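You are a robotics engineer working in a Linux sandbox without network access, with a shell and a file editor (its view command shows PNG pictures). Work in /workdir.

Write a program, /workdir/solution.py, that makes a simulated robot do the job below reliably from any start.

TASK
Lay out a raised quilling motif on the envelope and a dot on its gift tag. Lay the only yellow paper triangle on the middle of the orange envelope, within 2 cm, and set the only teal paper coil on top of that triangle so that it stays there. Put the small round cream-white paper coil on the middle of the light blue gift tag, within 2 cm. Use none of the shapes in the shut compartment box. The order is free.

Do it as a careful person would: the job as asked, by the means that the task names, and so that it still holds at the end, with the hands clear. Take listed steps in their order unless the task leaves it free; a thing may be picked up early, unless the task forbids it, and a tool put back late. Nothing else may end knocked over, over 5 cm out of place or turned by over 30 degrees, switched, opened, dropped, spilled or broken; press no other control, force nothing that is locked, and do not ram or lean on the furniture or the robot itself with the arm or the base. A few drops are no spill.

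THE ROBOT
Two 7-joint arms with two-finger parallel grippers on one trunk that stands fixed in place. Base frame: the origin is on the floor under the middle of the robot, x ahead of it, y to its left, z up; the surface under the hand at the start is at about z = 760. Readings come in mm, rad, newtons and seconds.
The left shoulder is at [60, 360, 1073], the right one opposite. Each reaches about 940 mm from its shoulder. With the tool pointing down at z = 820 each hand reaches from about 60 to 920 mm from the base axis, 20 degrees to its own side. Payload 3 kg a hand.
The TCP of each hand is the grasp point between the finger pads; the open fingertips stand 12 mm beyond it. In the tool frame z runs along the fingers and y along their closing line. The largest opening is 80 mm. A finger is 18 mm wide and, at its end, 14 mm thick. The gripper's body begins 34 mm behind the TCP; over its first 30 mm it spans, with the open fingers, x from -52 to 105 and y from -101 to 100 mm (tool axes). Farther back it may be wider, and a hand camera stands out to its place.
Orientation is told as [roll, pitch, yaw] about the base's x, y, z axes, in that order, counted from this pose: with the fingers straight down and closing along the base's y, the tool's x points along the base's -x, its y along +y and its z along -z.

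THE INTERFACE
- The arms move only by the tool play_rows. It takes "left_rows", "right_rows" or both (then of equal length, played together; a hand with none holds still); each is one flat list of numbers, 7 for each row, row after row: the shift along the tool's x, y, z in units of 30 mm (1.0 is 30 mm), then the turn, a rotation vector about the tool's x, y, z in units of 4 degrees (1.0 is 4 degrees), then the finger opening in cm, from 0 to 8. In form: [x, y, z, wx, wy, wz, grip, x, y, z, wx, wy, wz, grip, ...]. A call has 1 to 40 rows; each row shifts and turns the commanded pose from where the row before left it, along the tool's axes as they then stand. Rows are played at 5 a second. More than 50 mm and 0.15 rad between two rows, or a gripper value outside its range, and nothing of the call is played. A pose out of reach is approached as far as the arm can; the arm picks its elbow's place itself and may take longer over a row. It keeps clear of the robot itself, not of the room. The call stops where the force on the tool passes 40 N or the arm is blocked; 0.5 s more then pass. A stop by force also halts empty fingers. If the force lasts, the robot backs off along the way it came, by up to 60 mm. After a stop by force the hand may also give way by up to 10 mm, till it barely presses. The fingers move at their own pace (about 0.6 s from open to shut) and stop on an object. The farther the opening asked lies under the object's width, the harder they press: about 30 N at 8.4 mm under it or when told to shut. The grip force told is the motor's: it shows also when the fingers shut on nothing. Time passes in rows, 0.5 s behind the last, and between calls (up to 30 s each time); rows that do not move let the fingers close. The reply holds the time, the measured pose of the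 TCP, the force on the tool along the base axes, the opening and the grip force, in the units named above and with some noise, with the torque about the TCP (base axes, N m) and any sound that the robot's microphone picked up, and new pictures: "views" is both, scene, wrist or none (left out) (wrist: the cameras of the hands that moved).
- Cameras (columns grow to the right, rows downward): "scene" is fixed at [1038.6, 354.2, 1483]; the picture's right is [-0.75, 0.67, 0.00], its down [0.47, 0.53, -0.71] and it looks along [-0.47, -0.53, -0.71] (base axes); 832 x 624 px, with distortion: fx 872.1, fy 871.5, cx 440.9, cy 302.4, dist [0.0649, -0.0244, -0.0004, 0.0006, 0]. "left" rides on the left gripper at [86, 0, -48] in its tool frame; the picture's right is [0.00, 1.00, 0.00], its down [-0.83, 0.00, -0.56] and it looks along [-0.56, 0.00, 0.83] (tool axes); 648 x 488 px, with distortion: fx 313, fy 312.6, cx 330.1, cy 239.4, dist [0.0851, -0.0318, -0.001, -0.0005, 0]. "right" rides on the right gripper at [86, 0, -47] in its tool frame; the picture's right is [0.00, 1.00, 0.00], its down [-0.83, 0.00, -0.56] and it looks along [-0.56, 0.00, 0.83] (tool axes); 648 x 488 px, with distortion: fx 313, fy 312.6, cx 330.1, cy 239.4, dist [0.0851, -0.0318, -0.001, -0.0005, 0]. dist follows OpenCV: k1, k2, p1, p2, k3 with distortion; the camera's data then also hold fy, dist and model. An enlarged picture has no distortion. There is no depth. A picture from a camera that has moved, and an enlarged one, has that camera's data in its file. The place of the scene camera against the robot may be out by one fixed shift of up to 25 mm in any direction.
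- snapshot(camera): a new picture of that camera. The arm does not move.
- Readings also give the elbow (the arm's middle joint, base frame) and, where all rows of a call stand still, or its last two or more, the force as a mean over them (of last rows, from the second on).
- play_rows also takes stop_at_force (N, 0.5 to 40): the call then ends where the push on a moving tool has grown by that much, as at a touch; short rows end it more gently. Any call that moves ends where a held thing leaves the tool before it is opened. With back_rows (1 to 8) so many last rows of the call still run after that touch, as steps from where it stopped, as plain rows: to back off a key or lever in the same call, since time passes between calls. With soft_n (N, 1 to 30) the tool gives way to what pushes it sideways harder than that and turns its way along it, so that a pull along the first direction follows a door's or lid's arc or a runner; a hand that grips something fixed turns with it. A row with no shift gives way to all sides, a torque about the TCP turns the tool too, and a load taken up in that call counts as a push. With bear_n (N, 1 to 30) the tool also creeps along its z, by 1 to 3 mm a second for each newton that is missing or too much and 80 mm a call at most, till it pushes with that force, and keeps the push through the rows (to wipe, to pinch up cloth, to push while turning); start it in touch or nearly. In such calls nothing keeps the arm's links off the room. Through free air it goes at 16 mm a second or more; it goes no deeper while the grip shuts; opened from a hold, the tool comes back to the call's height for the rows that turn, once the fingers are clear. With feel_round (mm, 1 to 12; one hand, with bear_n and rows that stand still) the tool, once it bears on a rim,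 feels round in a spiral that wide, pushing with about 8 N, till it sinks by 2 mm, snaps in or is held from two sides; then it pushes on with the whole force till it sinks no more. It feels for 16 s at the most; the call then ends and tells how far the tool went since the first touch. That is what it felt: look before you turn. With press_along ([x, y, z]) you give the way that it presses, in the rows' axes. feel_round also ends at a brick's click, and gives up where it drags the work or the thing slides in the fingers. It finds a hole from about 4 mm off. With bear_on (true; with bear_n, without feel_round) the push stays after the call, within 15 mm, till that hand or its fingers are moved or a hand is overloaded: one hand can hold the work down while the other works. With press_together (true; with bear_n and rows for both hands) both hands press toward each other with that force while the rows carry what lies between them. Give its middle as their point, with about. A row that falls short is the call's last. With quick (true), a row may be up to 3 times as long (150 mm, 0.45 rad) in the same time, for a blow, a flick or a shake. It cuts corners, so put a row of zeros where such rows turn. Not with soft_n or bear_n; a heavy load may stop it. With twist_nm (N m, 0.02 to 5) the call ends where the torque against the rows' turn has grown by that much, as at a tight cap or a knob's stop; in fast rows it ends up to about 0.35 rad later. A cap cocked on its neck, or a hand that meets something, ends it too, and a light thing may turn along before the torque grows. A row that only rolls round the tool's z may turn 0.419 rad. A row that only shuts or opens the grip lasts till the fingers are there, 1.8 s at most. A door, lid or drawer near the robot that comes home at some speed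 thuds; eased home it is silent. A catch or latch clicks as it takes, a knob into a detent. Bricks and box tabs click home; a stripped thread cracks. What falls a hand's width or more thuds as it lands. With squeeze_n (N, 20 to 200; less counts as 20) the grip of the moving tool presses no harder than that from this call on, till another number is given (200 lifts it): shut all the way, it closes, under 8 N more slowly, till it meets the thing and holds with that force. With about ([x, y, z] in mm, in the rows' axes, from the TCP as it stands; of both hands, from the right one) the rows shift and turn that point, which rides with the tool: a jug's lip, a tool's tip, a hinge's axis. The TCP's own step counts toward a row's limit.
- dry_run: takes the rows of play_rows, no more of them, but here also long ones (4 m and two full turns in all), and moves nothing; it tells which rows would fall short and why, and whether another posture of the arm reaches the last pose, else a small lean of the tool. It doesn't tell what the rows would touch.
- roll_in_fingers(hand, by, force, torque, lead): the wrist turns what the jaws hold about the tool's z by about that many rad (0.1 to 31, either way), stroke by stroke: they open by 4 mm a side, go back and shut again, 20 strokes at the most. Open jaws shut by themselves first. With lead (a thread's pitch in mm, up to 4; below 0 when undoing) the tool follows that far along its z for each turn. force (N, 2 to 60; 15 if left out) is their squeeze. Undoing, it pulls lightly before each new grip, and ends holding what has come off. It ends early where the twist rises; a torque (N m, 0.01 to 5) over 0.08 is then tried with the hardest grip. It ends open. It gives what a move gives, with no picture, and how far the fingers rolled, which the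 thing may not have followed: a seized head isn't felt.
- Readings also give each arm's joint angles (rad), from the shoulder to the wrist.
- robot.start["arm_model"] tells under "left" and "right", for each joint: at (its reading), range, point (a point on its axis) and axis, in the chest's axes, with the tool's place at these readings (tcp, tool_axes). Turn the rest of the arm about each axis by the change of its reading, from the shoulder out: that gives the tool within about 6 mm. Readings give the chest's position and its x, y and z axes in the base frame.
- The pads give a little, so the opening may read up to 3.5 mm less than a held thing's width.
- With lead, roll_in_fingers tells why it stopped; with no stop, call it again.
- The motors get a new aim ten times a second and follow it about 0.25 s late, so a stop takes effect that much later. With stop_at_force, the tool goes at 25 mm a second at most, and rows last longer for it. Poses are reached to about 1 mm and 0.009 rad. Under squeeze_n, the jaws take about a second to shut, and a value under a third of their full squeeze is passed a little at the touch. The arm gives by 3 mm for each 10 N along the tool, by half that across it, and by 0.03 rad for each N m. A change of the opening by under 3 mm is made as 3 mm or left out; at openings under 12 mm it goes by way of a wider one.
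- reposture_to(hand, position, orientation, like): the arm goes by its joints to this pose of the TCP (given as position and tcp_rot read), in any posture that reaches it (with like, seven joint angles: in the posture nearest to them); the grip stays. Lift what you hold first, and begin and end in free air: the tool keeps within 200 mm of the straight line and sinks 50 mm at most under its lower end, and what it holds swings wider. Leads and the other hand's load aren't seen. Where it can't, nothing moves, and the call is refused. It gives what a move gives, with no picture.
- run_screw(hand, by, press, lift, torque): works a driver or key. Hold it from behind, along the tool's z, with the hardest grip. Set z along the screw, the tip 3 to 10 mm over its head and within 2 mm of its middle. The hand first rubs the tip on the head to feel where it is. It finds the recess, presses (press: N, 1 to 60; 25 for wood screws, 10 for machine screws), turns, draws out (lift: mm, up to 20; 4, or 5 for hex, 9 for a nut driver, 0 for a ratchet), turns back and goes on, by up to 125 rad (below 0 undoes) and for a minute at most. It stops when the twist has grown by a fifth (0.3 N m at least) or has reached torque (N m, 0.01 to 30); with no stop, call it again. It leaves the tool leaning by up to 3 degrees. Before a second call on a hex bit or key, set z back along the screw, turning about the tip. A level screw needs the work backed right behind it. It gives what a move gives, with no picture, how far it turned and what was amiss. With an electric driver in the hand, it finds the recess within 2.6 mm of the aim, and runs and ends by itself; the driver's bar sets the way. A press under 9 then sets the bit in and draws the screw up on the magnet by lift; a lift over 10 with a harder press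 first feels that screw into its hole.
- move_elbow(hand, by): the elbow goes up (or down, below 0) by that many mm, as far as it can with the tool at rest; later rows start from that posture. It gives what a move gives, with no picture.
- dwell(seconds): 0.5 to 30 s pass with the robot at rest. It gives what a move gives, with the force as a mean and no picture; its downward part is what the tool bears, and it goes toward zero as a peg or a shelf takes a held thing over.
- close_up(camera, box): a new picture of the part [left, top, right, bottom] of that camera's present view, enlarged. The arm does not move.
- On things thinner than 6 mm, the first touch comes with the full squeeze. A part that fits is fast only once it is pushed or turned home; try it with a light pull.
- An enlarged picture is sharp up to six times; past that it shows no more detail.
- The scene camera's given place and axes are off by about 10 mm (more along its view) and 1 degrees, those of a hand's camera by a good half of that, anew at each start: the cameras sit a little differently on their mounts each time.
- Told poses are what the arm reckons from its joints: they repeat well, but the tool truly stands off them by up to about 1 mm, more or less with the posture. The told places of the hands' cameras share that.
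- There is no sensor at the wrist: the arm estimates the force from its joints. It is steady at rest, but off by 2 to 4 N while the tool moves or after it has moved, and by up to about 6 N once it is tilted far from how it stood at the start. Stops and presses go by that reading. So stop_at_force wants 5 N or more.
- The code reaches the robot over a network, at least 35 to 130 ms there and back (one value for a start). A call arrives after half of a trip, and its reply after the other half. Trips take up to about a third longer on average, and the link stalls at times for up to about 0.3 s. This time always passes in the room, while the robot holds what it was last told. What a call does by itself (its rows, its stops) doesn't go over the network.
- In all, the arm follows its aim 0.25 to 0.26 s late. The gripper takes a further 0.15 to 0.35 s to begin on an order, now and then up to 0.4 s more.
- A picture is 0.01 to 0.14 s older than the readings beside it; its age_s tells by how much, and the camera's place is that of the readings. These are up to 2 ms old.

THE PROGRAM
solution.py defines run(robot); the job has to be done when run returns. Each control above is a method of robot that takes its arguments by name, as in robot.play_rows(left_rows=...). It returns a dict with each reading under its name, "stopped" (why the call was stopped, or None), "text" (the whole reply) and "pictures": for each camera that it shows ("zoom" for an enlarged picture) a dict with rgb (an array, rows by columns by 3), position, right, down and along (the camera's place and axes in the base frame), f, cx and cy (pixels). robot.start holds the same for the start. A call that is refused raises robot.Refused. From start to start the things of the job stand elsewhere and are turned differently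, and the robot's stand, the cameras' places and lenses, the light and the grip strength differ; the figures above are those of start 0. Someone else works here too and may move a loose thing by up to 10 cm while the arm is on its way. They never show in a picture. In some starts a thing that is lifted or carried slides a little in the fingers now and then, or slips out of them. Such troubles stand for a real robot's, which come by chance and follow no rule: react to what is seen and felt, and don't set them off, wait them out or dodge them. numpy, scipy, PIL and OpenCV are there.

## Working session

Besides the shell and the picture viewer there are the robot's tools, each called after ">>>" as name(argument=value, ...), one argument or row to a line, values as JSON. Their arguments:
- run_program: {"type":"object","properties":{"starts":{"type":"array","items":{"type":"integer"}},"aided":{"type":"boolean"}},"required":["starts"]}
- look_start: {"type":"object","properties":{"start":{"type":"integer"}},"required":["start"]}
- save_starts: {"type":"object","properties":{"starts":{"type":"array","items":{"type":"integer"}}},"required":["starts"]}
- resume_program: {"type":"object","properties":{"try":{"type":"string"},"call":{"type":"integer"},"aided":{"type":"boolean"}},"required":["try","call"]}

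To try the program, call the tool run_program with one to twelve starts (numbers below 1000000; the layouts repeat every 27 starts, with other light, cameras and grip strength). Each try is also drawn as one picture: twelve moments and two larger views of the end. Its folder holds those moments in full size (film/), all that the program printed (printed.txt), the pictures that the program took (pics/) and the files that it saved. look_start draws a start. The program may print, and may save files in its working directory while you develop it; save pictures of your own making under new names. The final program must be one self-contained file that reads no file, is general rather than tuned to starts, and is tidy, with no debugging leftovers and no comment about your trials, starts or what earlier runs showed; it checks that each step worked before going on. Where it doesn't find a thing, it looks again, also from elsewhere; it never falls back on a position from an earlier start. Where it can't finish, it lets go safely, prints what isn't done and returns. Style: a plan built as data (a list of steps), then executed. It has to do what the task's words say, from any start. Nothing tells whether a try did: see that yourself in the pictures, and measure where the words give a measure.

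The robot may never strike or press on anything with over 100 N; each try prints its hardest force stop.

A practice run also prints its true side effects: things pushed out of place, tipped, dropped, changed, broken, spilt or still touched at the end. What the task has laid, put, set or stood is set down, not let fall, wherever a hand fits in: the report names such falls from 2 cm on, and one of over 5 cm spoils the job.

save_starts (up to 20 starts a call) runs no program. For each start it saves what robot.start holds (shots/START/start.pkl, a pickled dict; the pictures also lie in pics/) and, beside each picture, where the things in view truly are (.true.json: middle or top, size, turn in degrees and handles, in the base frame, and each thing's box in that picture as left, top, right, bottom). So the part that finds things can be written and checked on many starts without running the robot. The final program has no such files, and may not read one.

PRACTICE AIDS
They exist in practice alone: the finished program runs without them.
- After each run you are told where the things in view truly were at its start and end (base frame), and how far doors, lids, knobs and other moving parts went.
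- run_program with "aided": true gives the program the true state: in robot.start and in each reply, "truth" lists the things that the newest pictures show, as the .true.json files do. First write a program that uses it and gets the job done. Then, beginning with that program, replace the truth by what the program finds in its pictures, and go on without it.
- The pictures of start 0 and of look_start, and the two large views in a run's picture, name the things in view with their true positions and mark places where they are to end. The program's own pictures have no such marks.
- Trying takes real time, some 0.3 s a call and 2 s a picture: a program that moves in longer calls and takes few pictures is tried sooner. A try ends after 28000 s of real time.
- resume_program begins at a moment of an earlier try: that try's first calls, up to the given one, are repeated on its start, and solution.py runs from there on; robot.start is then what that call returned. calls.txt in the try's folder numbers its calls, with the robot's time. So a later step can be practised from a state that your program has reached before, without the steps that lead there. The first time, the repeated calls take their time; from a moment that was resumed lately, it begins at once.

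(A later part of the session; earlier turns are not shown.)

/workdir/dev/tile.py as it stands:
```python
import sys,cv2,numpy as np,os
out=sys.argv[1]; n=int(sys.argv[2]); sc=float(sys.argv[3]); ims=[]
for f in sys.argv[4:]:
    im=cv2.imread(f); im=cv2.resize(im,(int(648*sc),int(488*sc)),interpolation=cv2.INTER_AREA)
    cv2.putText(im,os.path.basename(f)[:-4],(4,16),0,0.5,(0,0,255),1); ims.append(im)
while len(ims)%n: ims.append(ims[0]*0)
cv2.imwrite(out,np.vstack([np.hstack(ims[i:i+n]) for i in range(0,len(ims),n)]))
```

View /workdir/dev/t1.png

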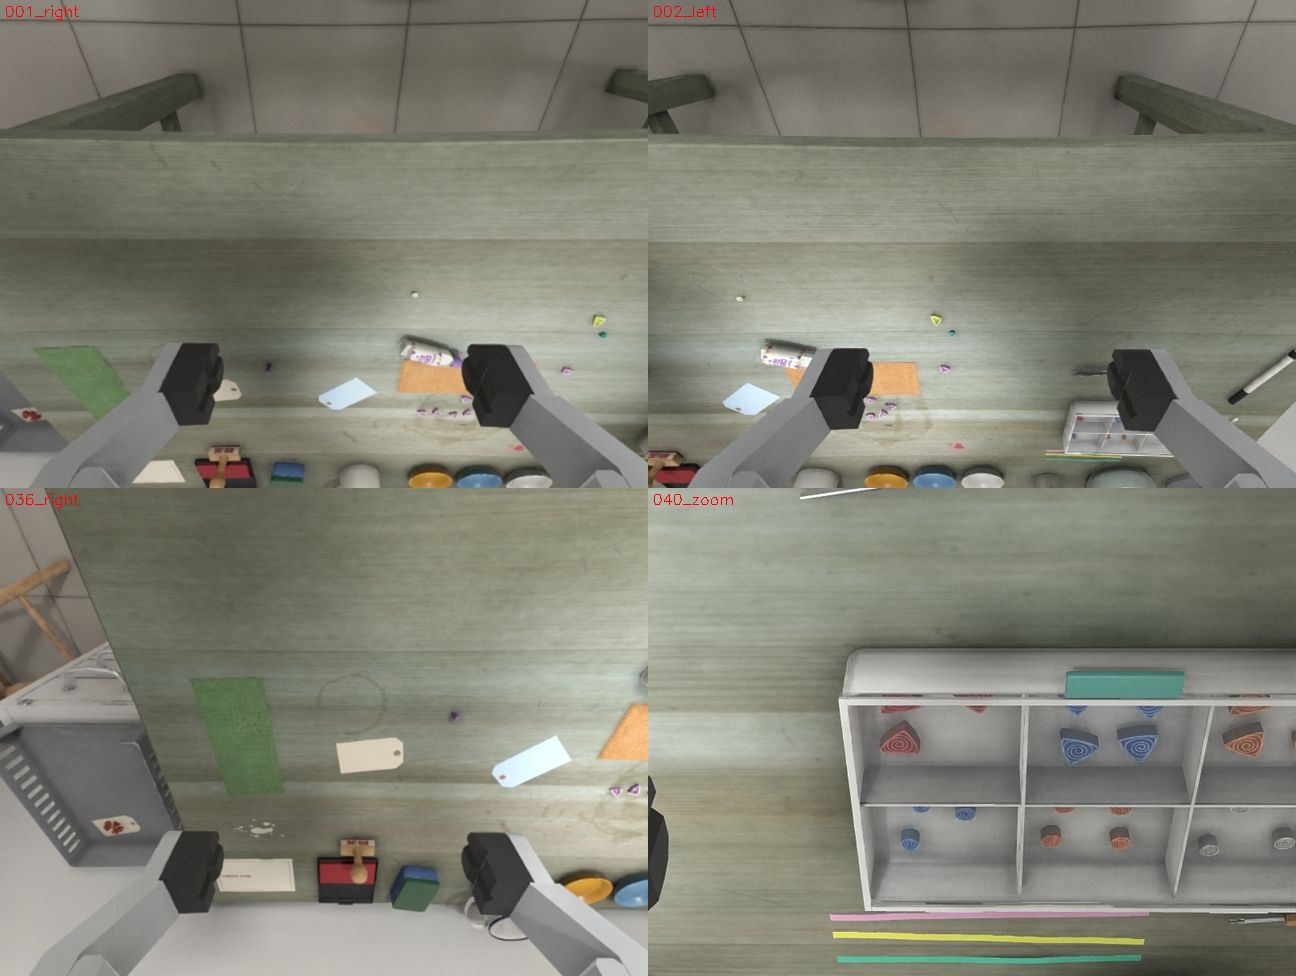

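View /workdir/dev/t2.png

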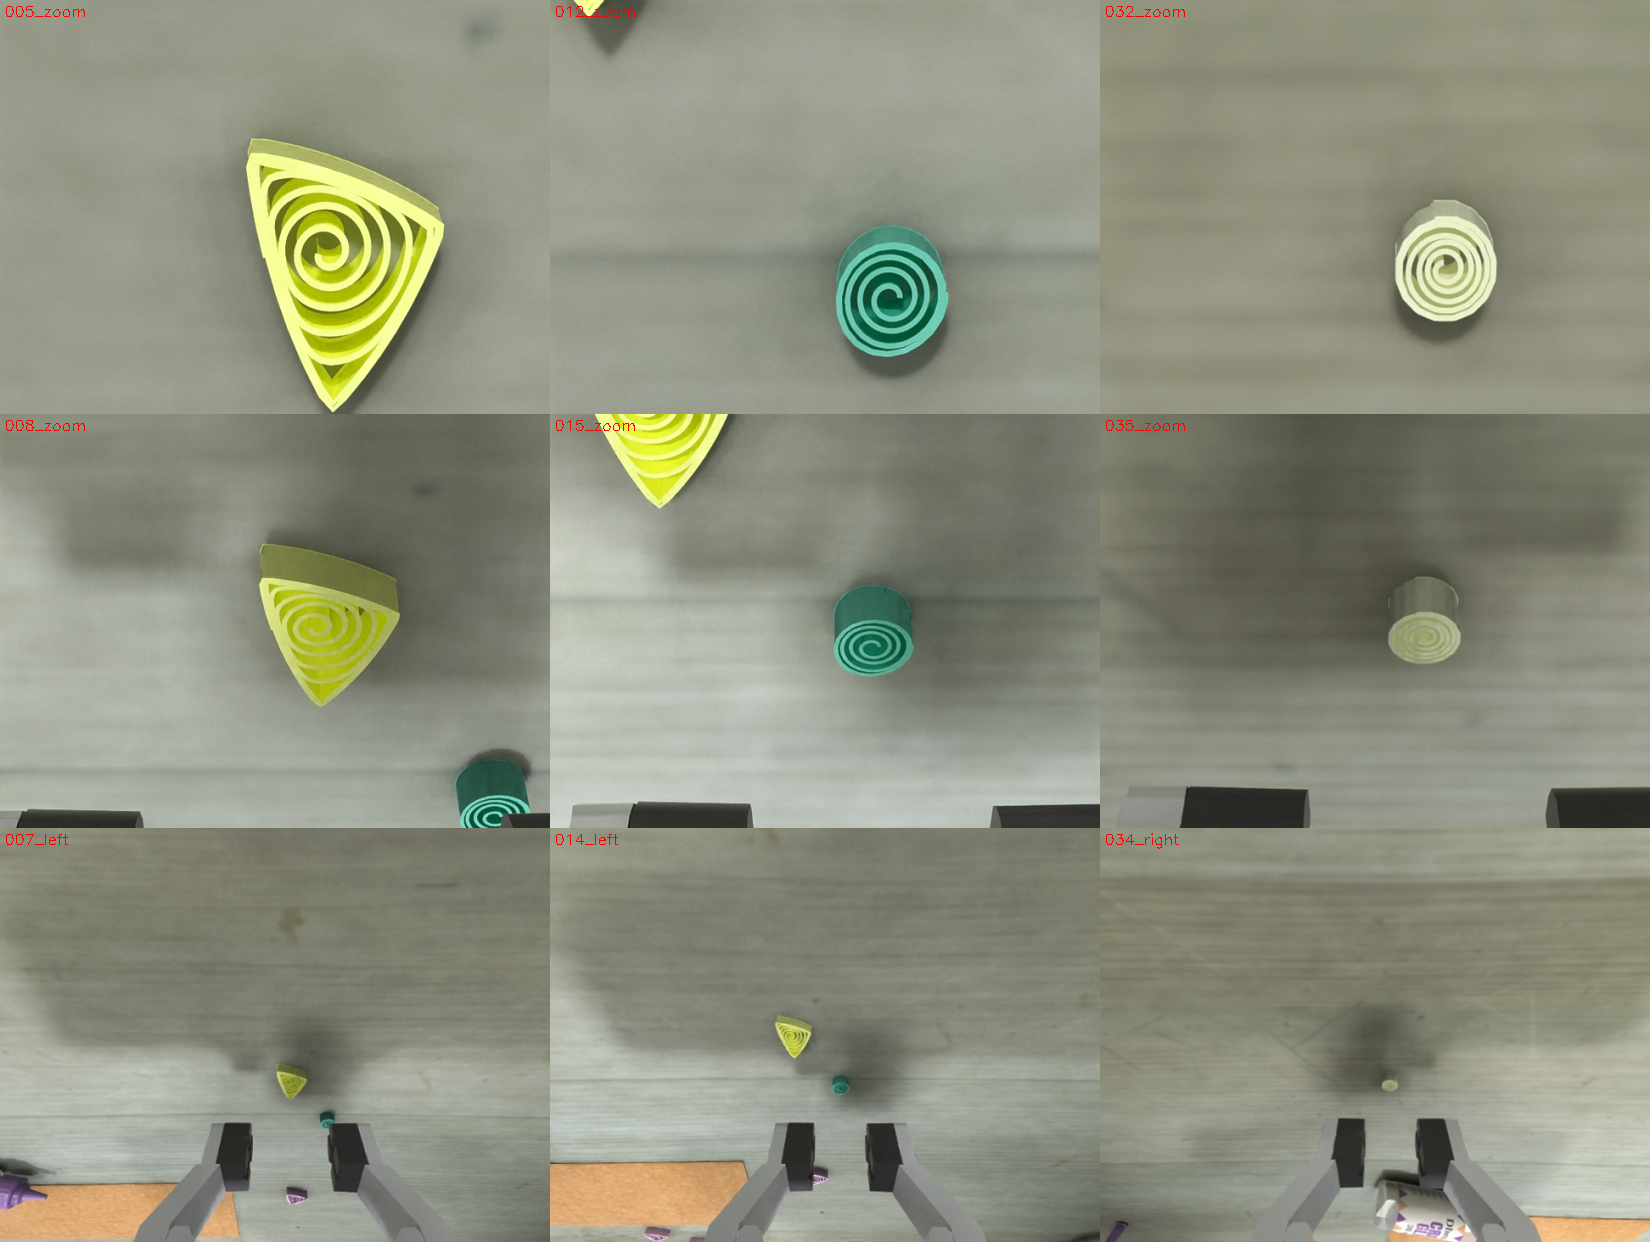

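```bash
cd /workdir; cat > dev/lib0.py <<'E'
import numpy as np, cv2, pickle
from scipy.spatial.transform import Rotation as Rot
DOWN=np.diag([-1.,1,-1])
def rot(yaw=0,pitch=0,roll=0): return Rot.from_euler('xyz',[roll,pitch,yaw]).as_matrix()@DOWN
class Arm:
    def __init__(s,robot,side):
        s.r=robot; s.side=side; s.last=robot.start; s.grip=80.; s.cp,s.cR=s.p,s.R
    @property
    def p(s): return np.array(s.last[s.side+'_position'],float)
    @property
    def R(s): return Rot.from_euler('xyz',s.last[s.side+'_tcp_rot']).as_matrix()@DOWN
    def play(s,rows,**k):
        k.setdefault('views','none')
        s.last=s.r.play_rows(**{s.side+'_rows':[float(v) for r in rows for v in r]},**k); return s.last
    def move(s,p=None,R=None,grip=None,step=30,hold=1,**k):
        p=s.cp if p is None else np.array(p,float); R=s.cR if R is None else R
        if grip is not None: s.grip=grip
        p0,R0=s.cp,s.cR
        w=Rot.from_matrix(R0.T@R).as_rotvec()
        n=int(max(np.linalg.norm(p-p0)/step,np.linalg.norm(w)/0.1))+1
        rows=[]
        for i in range(n):
            Ri=R0@Rot.from_rotvec(w*i/n).as_matrix()
            rows.append([*(Ri.T@(p-p0)/n/30),*(np.degrees(w/n)/4),s.grip/10])
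        rows+=[[0]*6+[s.grip/10]]*hold
        o=s.play(rows,**k)
        s.cp,s.cR=(s.p,s.R) if o['stopped'] else (p,R)
        print(s.side,'move',p.round(1),'err',(s.p-p).round(2),np.round(Rot.from_matrix(s.R@R.T).as_rotvec(),4),'F',o[s.side+'_ft_force'],'w',o[s.side+'_gripper_width'],o[s.side+'_gripper_force'],o['stopped'],'t',o['t'])
        return o
def proj(pic,P):
    d=np.atleast_2d(P)-pic['position']; z=d@pic['along']; x=d@pic['right']/z; y=d@pic['down']/z
    k=pic.get('dist'); 
    if k is not None:
        r2=x*x+y*y; g=1+k[0]*r2+k[1]*r2*r2
        x,y=x*g+2*k[2]*x*y+k[3]*(r2+2*x*x), y*g+k[2]*(r2+2*y*y)+2*k[3]*x*y
    return np.c_[pic['cx']+pic['f']*x,pic['cy']+pic.get('fy',pic['f'])*y]
E
cat > dev/e2.py <<'E'
def run(robot):
    th=robot.start['truth']
    tri=np.array(th[0]['centre']); teal=np.array(th[2]['centre']); cream=np.array(th[3]['centre']); env=np.array(th[1]['centre']); tag=np.array(th[4]['centre'])
    L=Arm(robot,'left'); R=Arm(robot,'right')
    def fz(a):
        robot.close_up(camera=a.side,box=[260,300,400,405])
    R.move([450,-300,1000],rot())
    for st in (0.5,0.25,0.12):
        L.move([500,250,780],rot(),grip=20)
        L.move([500,250,774.5],rot())
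        L.move([500,250,770.5],rot(),step=st,stop_at_force=5)
    L.move([500,250,780],rot(),grip=20)
    L.move([500,250,774.5],rot())
    for z in np.arange(774,769.9,-0.5):
        L.move([500,250,z],rot(),hold=3)
    L.move([500,250,810],rot())
    y=np.radians(-22)+np.pi/2
    c=tri+[-0.5,0,0]
    L.move([c[0],c[1],810],rot(y),grip=32)
    L.move([c[0],c[1],778],rot(y));L.move([c[0],c[1],773.3],rot(y),step=2); fz(L)
    L.move(grip=0,squeeze_n=20,hold=7); fz(L)
    L.move([c[0],c[1],810],step=10); fz(L)
    L.move([env[0],env[1],810],step=20); fz(L)
    L.move([env[0],env[1],778],step=10); 
    L.move([env[0],env[1],772],step=0.25,stop_at_force=5); fz(L)
    L.move(grip=28,hold=4); fz(L)
    L.move([env[0],env[1],810],step=10); fz(L)
    c=teal
    L.move([c[0],c[1],810],rot(0),grip=22)
    L.move([c[0],c[1],778]);L.move([c[0],c[1],773.3],step=2); fz(L)
    L.move(grip=0,squeeze_n=20,hold=7); fz(L)
    L.move([c[0],c[1],810],step=10); fz(L)
    L.move([env[0]-1,env[1],810],step=20); fz(L)
    L.move([env[0]-1,env[1],783],step=10); 
    L.move([env[0]-1,env[1],777],step=0.25,stop_at_force=5); fz(L)
    L.move(grip=20,hold=4); fz(L)
    L.move([env[0]-1,env[1],810],step=10); fz(L)
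    L.move([env[0]+50,env[1],830]); robot.close_up(camera='left',box=[260,70,400,175])
    L.move([500,300,950])
    c=cream
    R.move([c[0],c[1],810],rot(0),grip=22)
    R.move([c[0],c[1],778]);R.move([c[0],c[1],773.3],step=2); fz(R)
    R.move(grip=0,squeeze_n=20,hold=7); fz(R)
    R.move([c[0],c[1],810],step=10); fz(R)
    R.move([tag[0],tag[1],810],step=20); fz(R)
    R.move([tag[0],tag[1],778],step=10); 
    R.move([tag[0],tag[1],772],step=0.25,stop_at_force=5); fz(R)
    R.move(grip=20,hold=4); fz(R)
    R.move([tag[0],tag[1],850],step=10)
    robot.snapshot(camera='scene')
E
cat dev/lib0.py dev/e2.py > solution.py
```

```text
(no output)
```

>>> run_program(
  starts=[0],
  aided=true,
)

```text
start 0: the program ran to its end; ended at 117 s after 76 calls; force stops 0; side effects: none; picture: runs/004_start0/film.png
truly, at the start (base frame, mm): quilled triangle middle [614.0, 137.0, 762.0], turned -5.0 degrees; gift envelope middle [750.0, 0.0, 760.0], turned -91.0 degrees; quilled coil middle [641.0, 157.0, 762.0], turned -110.0 degrees; quilled coil middle [570.0, -100.0, 762.0], turned -90.0 degrees; gift tag middle [803.0, -181.0, 760.0], turned 131.0 degrees; tweezer leg middle [714.0, 394.0, 765.0], turned to -0.0 degrees (shut 0.0, open 6.0); quilled triangle middle [721.0, 143.0, 762.0], turned -90.0 degrees; craft tweezers middle [720.0, 394.0, 765.0], turned -78.0 degrees; craft glue bottle middle [678.0, -65.0, 772.0], turned -20.0 degrees; craft glue tip cap middle [720.0, -300.0, 767.0], turned -90.0 degrees; quilled triangle middle [823.0, 367.0, 766.0], turned -90.0 degrees; orange envelope end middle [751.0, 74.0, 760.0], turned to 0.1 degrees (shut 0.0, open 70.0); quilled triangle middle [825.0, 394.0, 766.0], turned -90.0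 degrees; quilled triangle middle [848.0, 365.0, 766.0], turned -90.0 degrees; craft glue nozzle middle [693.0, -22.0, 772.0], turned -20.0 degrees; quilled triangle middle [825.0, 431.0, 766.0], turned -90.0 degrees
truly, at the end (base frame, mm): quilled triangle middle [750.0, -1.0, 764.0], turned -5.0 degrees; gift envelope middle [750.0, 0.0, 760.0], turned -91.0 degrees; quilled coil middle [628.0, 158.0, 762.0], turned -104.0 degrees; quilled coil middle [802.0, -180.0, 763.0], turned -90.0 degrees; gift tag middle [803.0, -181.0, 760.0], turned 131.0 degrees; orange envelope flap middle [749.0, -84.0, 760.0], turned to -0.0 degrees (shut 0.0, open 178.0); orange envelope end middle [749.0, -74.0, 761.0], turned to -0.6 degrees (shut 0.0, open 70.0); quilled triangle middle [850.0, -50.0, 763.0], turned -90.0 degrees; craft glue tip cap middle [720.0, -300.0, 767.0], turned -90.0 degrees; quilled triangle middle [843.0, -24.0, 762.0], turned -90.0 degrees; craft glue bottle middle [678.0, -65.0, 772.0], turned -20.0 degrees; craft glue nozzle middle [693.0, -22.0, 772.0], turned -20.0 degrees; quilled triangle middle [853.0, 5.0, 762.0], turned -90.0 degrees; quilled triangle middle [803.0, 16.0, 762.0], turned -90.0 degrees; quilled triangle middle [844.0, 28.0, 762.0], turned -90.0 degrees; gift tag middle [790.0, -400.0, 760.0], turned -82.0 degrees
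truly, parts that move: tweezer leg turns from 0 (shut) to 6 (open) degrees: -0 at the start, -0 to -0 on the way, -0 at the end; orange envelope end turns from 0 (shut) to 70 (open) degrees: 0.1 at the start, -0.6 to 0.1 on the way, -0.6 at the end; orange envelope end turns from 0 (shut) to 70 (open) degrees: 0.1 at the start, 0 to 0.1 on the way, 0.1 at the end; orange envelope end turns from 0 (shut) to 70 (open) degrees: -0.6 at the start, -1.1 to -0.6 on the way, -0.6 at the end; orange envelope flap turns from 0 (shut) to 178 (open) degrees: -0 at the start, -0 to -0 on the way, -0 at the end
 810.] err [0.9 0.8 2.1] [-0.003  0.002  0.   ] F [0.1, 0.4, 0.3] w 22.1 0.1 None t 65.6
left move [641. 157. 778.] err [0.6 0.7 2.4] [-0.002  0.002  0.   ] F [0.5, 0.3, 0.8] w 22.1 0.1 None t 66.8
left move [641.  157.  773.3] err [0.7 0.6 2.9] [-0.002  0.     0.   ] F [-1.1, 0.0, -0.5] w 22.1 0.1 None t 68.1
left move [641.  157.  773.3] err [0.7 0.6 2.9] [-0.002  0.     0.   ] F [-1.1, -0.1, -0.6] w 0.0 17.4 None t 71.2
left move [641. 157. 810.] err [0.6 0.3 2.7] [-0.002  0.     0.   ] F [-0.7, 0.4, -0.7] w 0.0 17.4 None t 72.8
left move [749.   0. 810.] err [0.8 0.3 2.2] [0.    0.002 0.   ] F [-0.3, 0.2, -0.3] w 0.0 17.5 None t 75.6
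left move [749.   0. 783.] err [0.5 0.4 2.7] [-0.002  0.     0.   ] F [-0.2, 0.8, 0.3] w 0.0 17.7 None t 77.0
left move [749.   0. 777.] err [0.5 0.2 3.7] [-0.002  0.     0.   ] F [-0.1, 1.2, 1.5] w 0.0 17.8 None t 82.8
left move [749.   0. 777.] err [0.5 0.2 3.7] [-0.002  0.     0.   ] F [-0.1, 1.4, 1.5] w 20.0 0.1 None t 84.6
left move [749.   0. 810.] err [0.3 0.5 3. ] [-0.002  0.     0.   ] F [0.0, 0.5, -0.7] w 20.0 0.1 None t 86.2
left move [800.   0. 830.] err [-18.1   1.4  -3.4] [-0.002  0.     0.   ] F [0.5, 0.1, -1.2] w 20.0 0.0 None t 87.5
left move [500. 300. 950.] err [-18.4   1.   -3.4] [-0.002  0.     0.   ] F [-1.0, -1.4, 0.9] w 20.0 0.0 None t 91.6
right move [ 570. -100.  810.] err [-0.1  0.8 -0.8] [0.    0.002 0.   ] F [-1.2, 1.3, 1.3] w 22.3 0.1 None t 94.5
right move [ 570. -100.  778.] err [ 0.3  1.  -0.1] [ 0.     0.002 -0.002] F [-0.4, 0.7, 2.0] w 22.3 0.1 None t 95.7
right move [ 570.  -100.   773.3] err [ 0.   0.7 -0.4] [ 0.     0.002 -0.002] F [-1.0, 1.4, 1.7] w 22.3 0.1 None t 97.0
right move [ 570.  -100.   773.3] err [ 0.   0.6 -0.3] [ 0.     0.002 -0.002] F [-1.0, 1.5, 1.7] w 6.2 27.2 None t 100.1
right move [ 570. -100.  810.] err [-0.5  0.2 -0.7] [ 0.     0.002 -0.002] F [-1.1, 0.9, 0.6] w 6.2 26.9 None t 101.7
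right move [ 803. -181.  810.] err [-0.9  0.4 -0.5] [ 0.     0.002 -0.002] F [-1.5, 1.0, 1.2] w 6.2 26.8 None t 105.1
right move [ 803. -181.  778.] err [-0.6  0.9 -0.3] [ 0.     0.002 -0.002] F [-0.4, 0.8, 1.5] w 6.2 27.0 None t 106.7
right move [ 803. -181.  772.] err [-0.7  0.9  1.3] [ 0.     0.002 -0.002] F [-0.4, 0.0, 2.0] w 6.2 26.6 None t 112.5
right move [ 803. -181.  772.] err [-0.7  0.9  1.3] [ 0.     0.002 -0.002] F [-0.4, 0.1, 1.0] w 20.2 0.1 None t 114.3
right move [ 803. -181.  850.] err [-0.9  1.   1.2] [ 0.     0.    -0.002] F [-0.9, 0.8, -0.1] w 20.2 0.1 None t 116.7
```

```bash
cd /workdir; head -42 runs/004_start0/printed.txt | cut -c1-330; P=runs/004_start0/pics; python3 dev/tile.py dev/t1.png 5 0.5 $P/*_zoom.png
```

```text
right move [ 450. -300. 1000.] err [-0.1  0.4 -0.6] [ 0.    -0.002  0.   ] F [-1.3, 1.2, 0.6] w 80.0 0.1 None t 1.4
left move [500. 250. 780.] err [ 0.1  0.  -0.2] [-0.     0.002  0.002] F [0.6, 1.1, 0.0] w 20.5 0.1 None t 4.0
left move [500.  250.  774.5] err [ 0.2  0.2 -0.2] [-0.     0.002  0.002] F [-0.3, 0.4, 0.2] w 20.5 0.0 None t 4.9
left move [500.  250.  770.5] err [0.2 0.2 1.5] [0.    0.    0.002] F [0.0, 1.5, 3.4] w 20.5 0.1 None t 7.5
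left move [500. 250. 780.] err [0.  0.  0.5] [-0.     0.002  0.002] F [0.1, 0.6, -1.5] w 20.5 0.1 None t 8.4
left move [500.  250.  774.5] err [-0.1  0.2  0.8] [-0.     0.002  0.002] F [-0.3, 0.4, 0.2] w 20.5 0.0 None t 9.4
left move [500.  250.  770.5] err [0.  0.2 1.7] [0.    0.    0.002] F [-0.7, 0.2, 4.0] w 20.5 0.1 None t 13.6
left move [500. 250. 780.] err [0.1 0.1 0.6] [-0.     0.002  0.002] F [0.4, -0.8, -1.1] w 20.5 0.0 None t 14.5
left move [500.  250.  774.5] err [-0.1  0.   1. ] [-0.     0.002  0.002] F [0.9, 0.5, 0.1] w 20.5 0.1 None t 15.5
left move [500.  250.  770.5] err [ 0.  -0.1  1.9] [-0.     0.002  0.002] F [0.8, 0.3, 1.1] w 20.5 0.0 None t 23.1
left move [500. 250. 780.] err [ 0.2 -0.1  1.7] [-0.     0.002  0.002] F [-0.3, 2.0, -0.4] w 20.5 0.1 None t 24.0
left move [500.  250.  774.5] err [ 0.1 -0.2  1.5] [-0.     0.002  0.002] F [0.5, 1.2, 0.7] w 20.5 0.0 None t 25.0
left move [500. 250. 774.] err [ 0.2 -0.2  2.1] [-0.     0.002  0.002] F [0.5, 1.2, 0.8] w 20.5 0.1 None t 26.3
left move [500.  250.  773.5] err [ 0.1 -0.1  1.6] [-0.     0.002  0.002] F [0.4, 0.3, 1.2] w 20.5 0.0 None t 27.7
left move [500. 250. 773.] err [ 0.1 -0.1  2.1] [-0.     0.002  0.002] F [0.5, 0.3, 1.2] w 20.5 0.1 None t 29.0
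left move [500.  250.  772.5] err [0.2 0.  1.6] [-0.     0.002  0.002] F [-0.2, 0.0, 1.4] w 20.5 0.2 None t 30.4
left move [500. 250. 772.] err [0.2 0.  2.1] [-0.     0.002  0.002] F [-0.2, -0.1, 1.4] w 20.5 0.1 None t 31.8
left move [500.  250.  771.5] err [0.2 0.  1.5] [-0.     0.002  0.002] F [0.0, 0.3, 1.3] w 20.5 0.1 None t 33.1
left move [500. 250. 771.] err [0.2 0.  2. ] [-0.     0.002  0.002] F [-0.1, 0.2, 1.4] w 20.5 0.1 None t 34.5
left move [500.  250.  770.5] err [ 0.2 -0.1  1.8] [-0.     0.002  0.002] F [0.0, 0.4, 1.8] w 20.5 0.0 None t 35.8
left move [500. 250. 770.] err [ 0.2 -0.1  2.3] [-0.     0.002  0.002] F [0.0, 0.5, 1.8] w 20.5 0.1 None t 37.2
left move [500. 250. 810.] err [0.  0.6 1.5] [-0.     0.002  0.002] F [-0.6, -0.3, -0.9] w 20.5 0.1 None t 38.4
left move [613.5 137.  810. ] err [ 0.5 -0.1  1.9] [0.0011 0.0028 0.0022] F [0.1, -0.5, 0.3] w 32.4 0.1 None t 41.5
left move [613.5 137.  778. ] err [0.6 0.7 1.2] [0.0011 0.0028 0.0002] F [-0.3, -0.9, -0.6] w 32.4 0.2 None t 42.7
left move [613.5 137.  773.3] err [0.4 0.8 1.2] [0.0011 0.0028 0.0002] F [-1.0, 0.3, 1.2] w 32.4 0.0 None t 44.1
left move [613.5 137.  773.3] err [0.4 0.8 1.3] [0.0011 0.0028 0.0002] F [-1.1, 0.3, 1.4] w 15.0 20.0 None t 47.1
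left move [613.5 137.  810. ] err [0.  0.2 2. ] [0.0011 0.0028 0.0002] F [0.6, -0.6, -0.2] w 15.0 19.9 None t 48.7
left move [750.   0. 810.] err [ 0.5 -0.2  1.6] [0.0007 0.0019 0.0002] F [0.0, 0.2, 0.7] w 15.0 19.3 None t 51.5
left move [750.   0. 778.] err [0.1 0.1 1.5] [0.0007 0.0019 0.0002] F [-0.6, 0.6, -0.6] w 15.0 20.3 None t 53.2
left move [750.   0. 772.] err [0.4 0.3 3.6] [0.0007 0.0019 0.0002] F [0.0, -0.3, 1.8] w 15.0 20.3 None t 58.9
left move [750.   0. 772.] err [0.3 0.3 2.5] [0.0007 0.0019 0.0002] F [0.1, -0.1, 1.0] w 28.1 0.0 None t 60.8
left move [750.   0. 810.] err [0.5 0.1 2.2] [0.0007 0.0019 0.0002] F [-0.3, 0.5, -0.5] w 28.1 0.0 None t 62.4
left move [641. 157. 810.] err [0.9 0.8 2.1] [-0.003  0.002  0.   ] F [0.1, 0.4, 0.3] w 22.1 0.1 None t 65.6
left move [641. 157. 778.] err [0.6 0.7 2.4] [-0.002  0.002  0.   ] F [0.5, 0.3, 0.8] w 22.1 0.1 None t 66.8
left move [641.  157.  773.3] err [0.7 0.6 2.9] [-0.002  0.     0.   ] F [-1.1, 0.0, -0.5] w 22.1 0.1 None t 68.1
left move [641.  157.  773.3] err [0.7 0.6 2.9] [-0.002  0.     0.   ] F [-1.1, -0.1, -0.6] w 0.0 17.4 None t 71.2
left move [641. 157. 810.] err [0.6 0.3 2.7] [-0.002  0.     0.   ] F [-0.7, 0.4, -0.7] w 0.0 17.4 None t 72.8
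left move [749.   0. 810.] err [0.8 0.3 2.2] [0.    0.002 0.   ] F [-0.3, 0.2, -0.3] w 0.0 17.5 None t 75.6
left move [749.   0. 783.] err [0.5 0.4 2.7] [-0.002  0.     0.   ] F [-0.2, 0.8, 0.3] w 0.0 17.7 None t 77.0
left move [749.   0. 777.] err [0.5 0.2 3.7] [-0.002  0.     0.   ] F [-0.1, 1.2, 1.5] w 0.0 17.8 None t 82.8
left move [749.   0. 777.] err [0.5 0.2 3.7] [-0.002  0.     0.   ] F [-0.1, 1.4, 1.5] w 20.0 0.1 None t 84.6
left move [749.   0. 810.] err [0.3 0.5 3. ] [-0.002  0.     0.   ] F [0.0, 0.5, -0.7] w 20.0 0.1 None t 86.2
```

View /workdir/dev/t1.png

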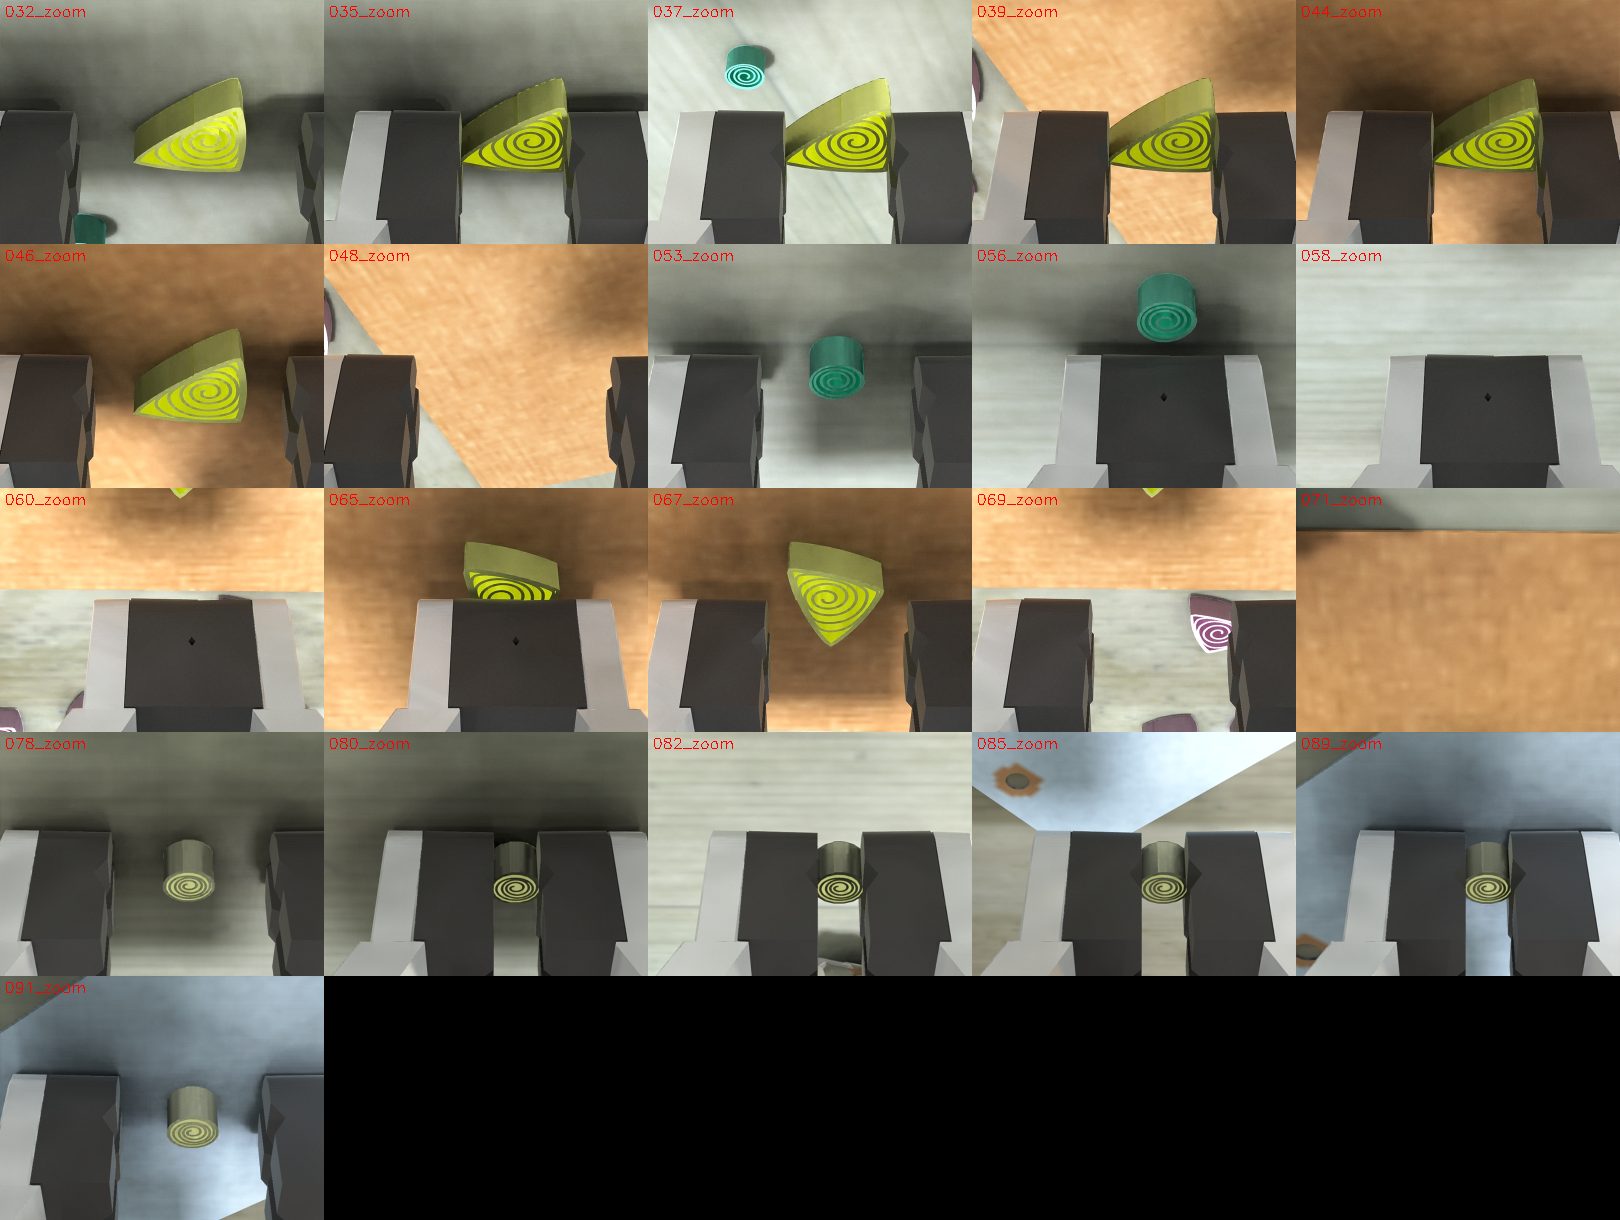

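```bash
cd /workdir; cat > dev/e3.py <<'E'
def run(robot):
    L=Arm(robot,'left'); R=Arm(robot,'right')
    def extra(o):
        print('   TEXT:',[l for l in o['text'].split('\n') if not l.startswith(('left_','right_','chest','t:'))], [k for k in o if not k.startswith(('left_','right_','chest'))])
    def sync(a): a.cp=a.p
    R.move([450,-400,1000],rot())
    for st,z in ((0.5,770.5),(0.5,768),(0.3,768),(0.2,768),(0.75,768),(0.5,768)):
        L.move([500,250,780],rot(),grip=20); sync(L)
        L.move([500,250,774.5],rot(),step=2)
        extra(L.move([500,250,z],rot(),step=st,stop_at_force=5))
        L.move(hold=3)
    L.move([500,250,780],rot(),grip=20); sync(L)
    L.move([500,250,774.5],rot(),step=2)
    extra(L.move([500,250,771],rot(),step=0.5)); L.move(hold=3)
    L.move([500,250,780],rot(),grip=20); sync(L)
    L.move([500,250,774],rot(),step=2)
    extra(L.move(hold=5,bear_n=3)); L.move(hold=3)
    L.move([500,250,830]); sync(L)
    for tgt,y in (([750,-50,810],0),([750,-50,774],0),([750,-50,774],-0.5),([750,-50,774],1.0),([760,-60,774],0),([790,-60,774],0),([790,-60,830],0),([250,-100,790],0),([500,-300,790],0),([250,300,790],0),([500,100,790],1.6),([500,100,790],-1.6)):
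        R1=rot(y); p0,R0=L.cp,L.cR
        o=robot.dry_run(left_rows=[*(R0.T@(np.array(tgt)-p0)/30),*(np.degrees(Rot.from_matrix(R0.T@R1).as_rotvec())/4),2])
        print(tgt,y,o)
    extra(L.move([750,-50,830]))
    extra(L.move([750,-50,790]))
    extra(L.move([780,-50,830]))
    L.move([500,250,830])
E
cat dev/lib0.py dev/e3.py > solution.py
```

```text
(no output)
```

>>> run_program(
  starts=[0],
)

```text
start 0: the program ran to its end; ended at 65 s after 50 calls; force stops 0; side effects: none; picture: runs/005_start0/film.png
truly, at the start (base frame, mm): quilled triangle middle [614.0, 137.0, 762.0], turned -5.0 degrees; gift envelope middle [750.0, 0.0, 760.0], turned -91.0 degrees; quilled coil middle [641.0, 157.0, 762.0], turned -110.0 degrees; quilled coil middle [570.0, -100.0, 762.0], turned -90.0 degrees; gift tag middle [803.0, -181.0, 760.0], turned 131.0 degrees; tweezer leg middle [714.0, 394.0, 765.0], turned to -0.0 degrees (shut 0.0, open 6.0); quilled triangle middle [721.0, 143.0, 762.0], turned -90.0 degrees; craft tweezers middle [720.0, 394.0, 765.0], turned -78.0 degrees; craft glue bottle middle [678.0, -65.0, 772.0], turned -20.0 degrees; craft glue tip cap middle [720.0, -300.0, 767.0], turned -90.0 degrees; quilled triangle middle [823.0, 367.0, 766.0], turned -90.0 degrees; orange envelope end middle [751.0, 74.0, 760.0], turned to 0.1 degrees (shut 0.0, open 70.0); quilled triangle middle [825.0, 394.0, 766.0], turned -90.0 degrees; quilled triangle middle [848.0, 365.0, 766.0], turned -90.0 degrees; craft glue nozzle middle [693.0, -22.0, 772.0], turned -20.0 degrees; quilled triangle middle [825.0, 431.0, 766.0], turned -90.0 degrees
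truly, at the end (base frame, mm): quilled triangle middle [614.0, 137.0, 762.0], turned -5.0 degrees; gift envelope middle [750.0, 0.0, 760.0], turned -91.0 degrees; quilled coil middle [641.0, 157.0, 762.0], turned -110.0 degrees; quilled coil middle [570.0, -100.0, 762.0], turned -90.0 degrees; gift tag middle [803.0, -181.0, 760.0], turned 131.0 degrees; quilled triangle middle [721.0, 143.0, 762.0], turned -90.0 degrees; tweezer leg middle [714.0, 394.0, 765.0], turned to -0.0 degrees (shut 0.0, open 6.0); craft tweezers middle [720.0, 394.0, 765.0], turned -78.0 degrees; orange envelope end middle [751.0, 74.0, 760.0], turned to 0.1 degrees (shut 0.0, open 70.0); craft glue nozzle middle [693.0, -22.0, 772.0], turned -20.0 degrees; craft glue tip cap middle [720.0, -300.0, 767.0], turned -90.0 degrees; quilled triangle middle [823.0, 367.0, 766.0], turned -90.0 degrees; quilled triangle middle [825.0, 394.0, 766.0], turned -90.0 degrees; craft glue bottle middle [678.0, -65.0, 772.0], turned -20.0 degrees; green envelope end middle [696.0, -579.0, 760.0], turned to 0.1 degrees (shut 0.0, open 70.0); quilled triangle middle [848.0, 365.0, 766.0], turned -90.0 degrees
truly, parts that move: tweezer leg turns from 0 (shut) to 6 (open) degrees: -0 at the start, -0 to -0 on the way, -0 at the end; orange envelope end turns from 0 (shut) to 70 (open) degrees: 0.1 at the start, 0.1 to 0.1 on the way, 0.1 at the end; orange envelope end turns from 0 (shut) to 70 (open) degrees: -0.6 at the start, -0.6 to -0.6 on the way, -0.6 at the end; orange envelope flap turns from 0 (shut) to 178 (open) degrees: -0 at the start, -0 to -0 on the way, -0 at the end; orange envelope end turns from 0 (shut) to 70 (open) degrees: 0.1 at the start, 0.1 to 0.1 on the way, 0.1 at the end; green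 envelope end turns from 0 (shut) to 70 (open) degrees: 0.1 at the start, 0.1 to 0.1 on the way, 0.1 at the end
d; short by 38.0 mm and 0.0 rad; no clear posture reaches the last pose from here)', 'pictures': {}}
[250, -100, 790] 0 {'stopped': None, 'text': 'every row is in reach', 'every row is in reach': '', 'pictures': {}}
[500, -300, 790] 0 {'stopped': None, 'text': 'left hand would fall short: row 1 (row 1: the arm would meet the other arm; short by 29.0 mm and 0.0 rad; no clear posture reaches the last pose from here; it does with the tool turned by [-0.192, -0.192, 0.0] rad about the base axes)', 'left hand would fall short': 'row 1 (row 1: the arm would meet the other arm; short by 29.0 mm and 0.0 rad; no clear posture reaches the last pose from here; it does with the tool turned by [-0.192, -0.192, 0.0] rad about the base axes)', 'pictures': {}}
[250, 300, 790] 0 {'stopped': None, 'text': 'left hand would fall short: row 1 (row 1: joint 4 at its end (1 is at the shoulder); short by 35.0 mm and 0.0 rad; another posture of the arm reaches the last pose)', 'left hand would fall short': 'row 1 (row 1: joint 4 at its end (1 is at the shoulder); short by 35.0 mm and 0.0 rad; another posture of the arm reaches the last pose)', 'pictures': {}}
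[500, 100, 790] 1.6 {'stopped': None, 'text': 'every row is in reach', 'every row is in reach': '', 'pictures': {}}
[500, 100, 790] -1.6 {'stopped': None, 'text': 'every row is in reach', 'every row is in reach': '', 'pictures': {}}
left move [750. -50. 830.] err [-0.9  0.2 -0.1] [0. 0. 0.] F [-1.1, 0.6, 0.2] w 20.5 0.1 None t 59.2
   TEXT: ["left joints allow a turn about the tool's z of: [4.363, -1.571]"] ['stopped', 'text', 't', "left joints allow a turn about the tool's z of", 'pictures']
left move [750. -50. 790.] err [-0.6  0.1  0. ] [ 0.    -0.002  0.   ] F [0.2, -0.3, 0.9] w 20.5 0.1 None t 60.4
   TEXT: ["left joints allow a turn about the tool's z of: [4.189, -1.571]"] ['stopped', 'text', 't', "left joints allow a turn about the tool's z of", 'pictures']
left move [780. -50. 830.] err [-28.9  -0.2 -37.1] [0. 0. 0.] F [0.4, 1.5, -0.9] w 20.5 0.1 None t 61.1
   TEXT: ['left hand out of reach, approached as far as the arm can: row 1 (row 1: the arm is stretched; short by 21.0 mm and 0.0 rad)', "left joints allow a turn about the tool's z of: [4.189, -1.571]"] ['stopped', 'text', 't', 'left hand out of reach, approached as far as the arm can', "left joints allow a turn about the tool's z of", 'pictures']
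left move [500. 250. 830.] err [-28.1   0.8 -36.1] [-0.002 -0.002  0.002] F [-1.0, 1.1, -0.8] w 20.5 0.0 None t 65.0
```

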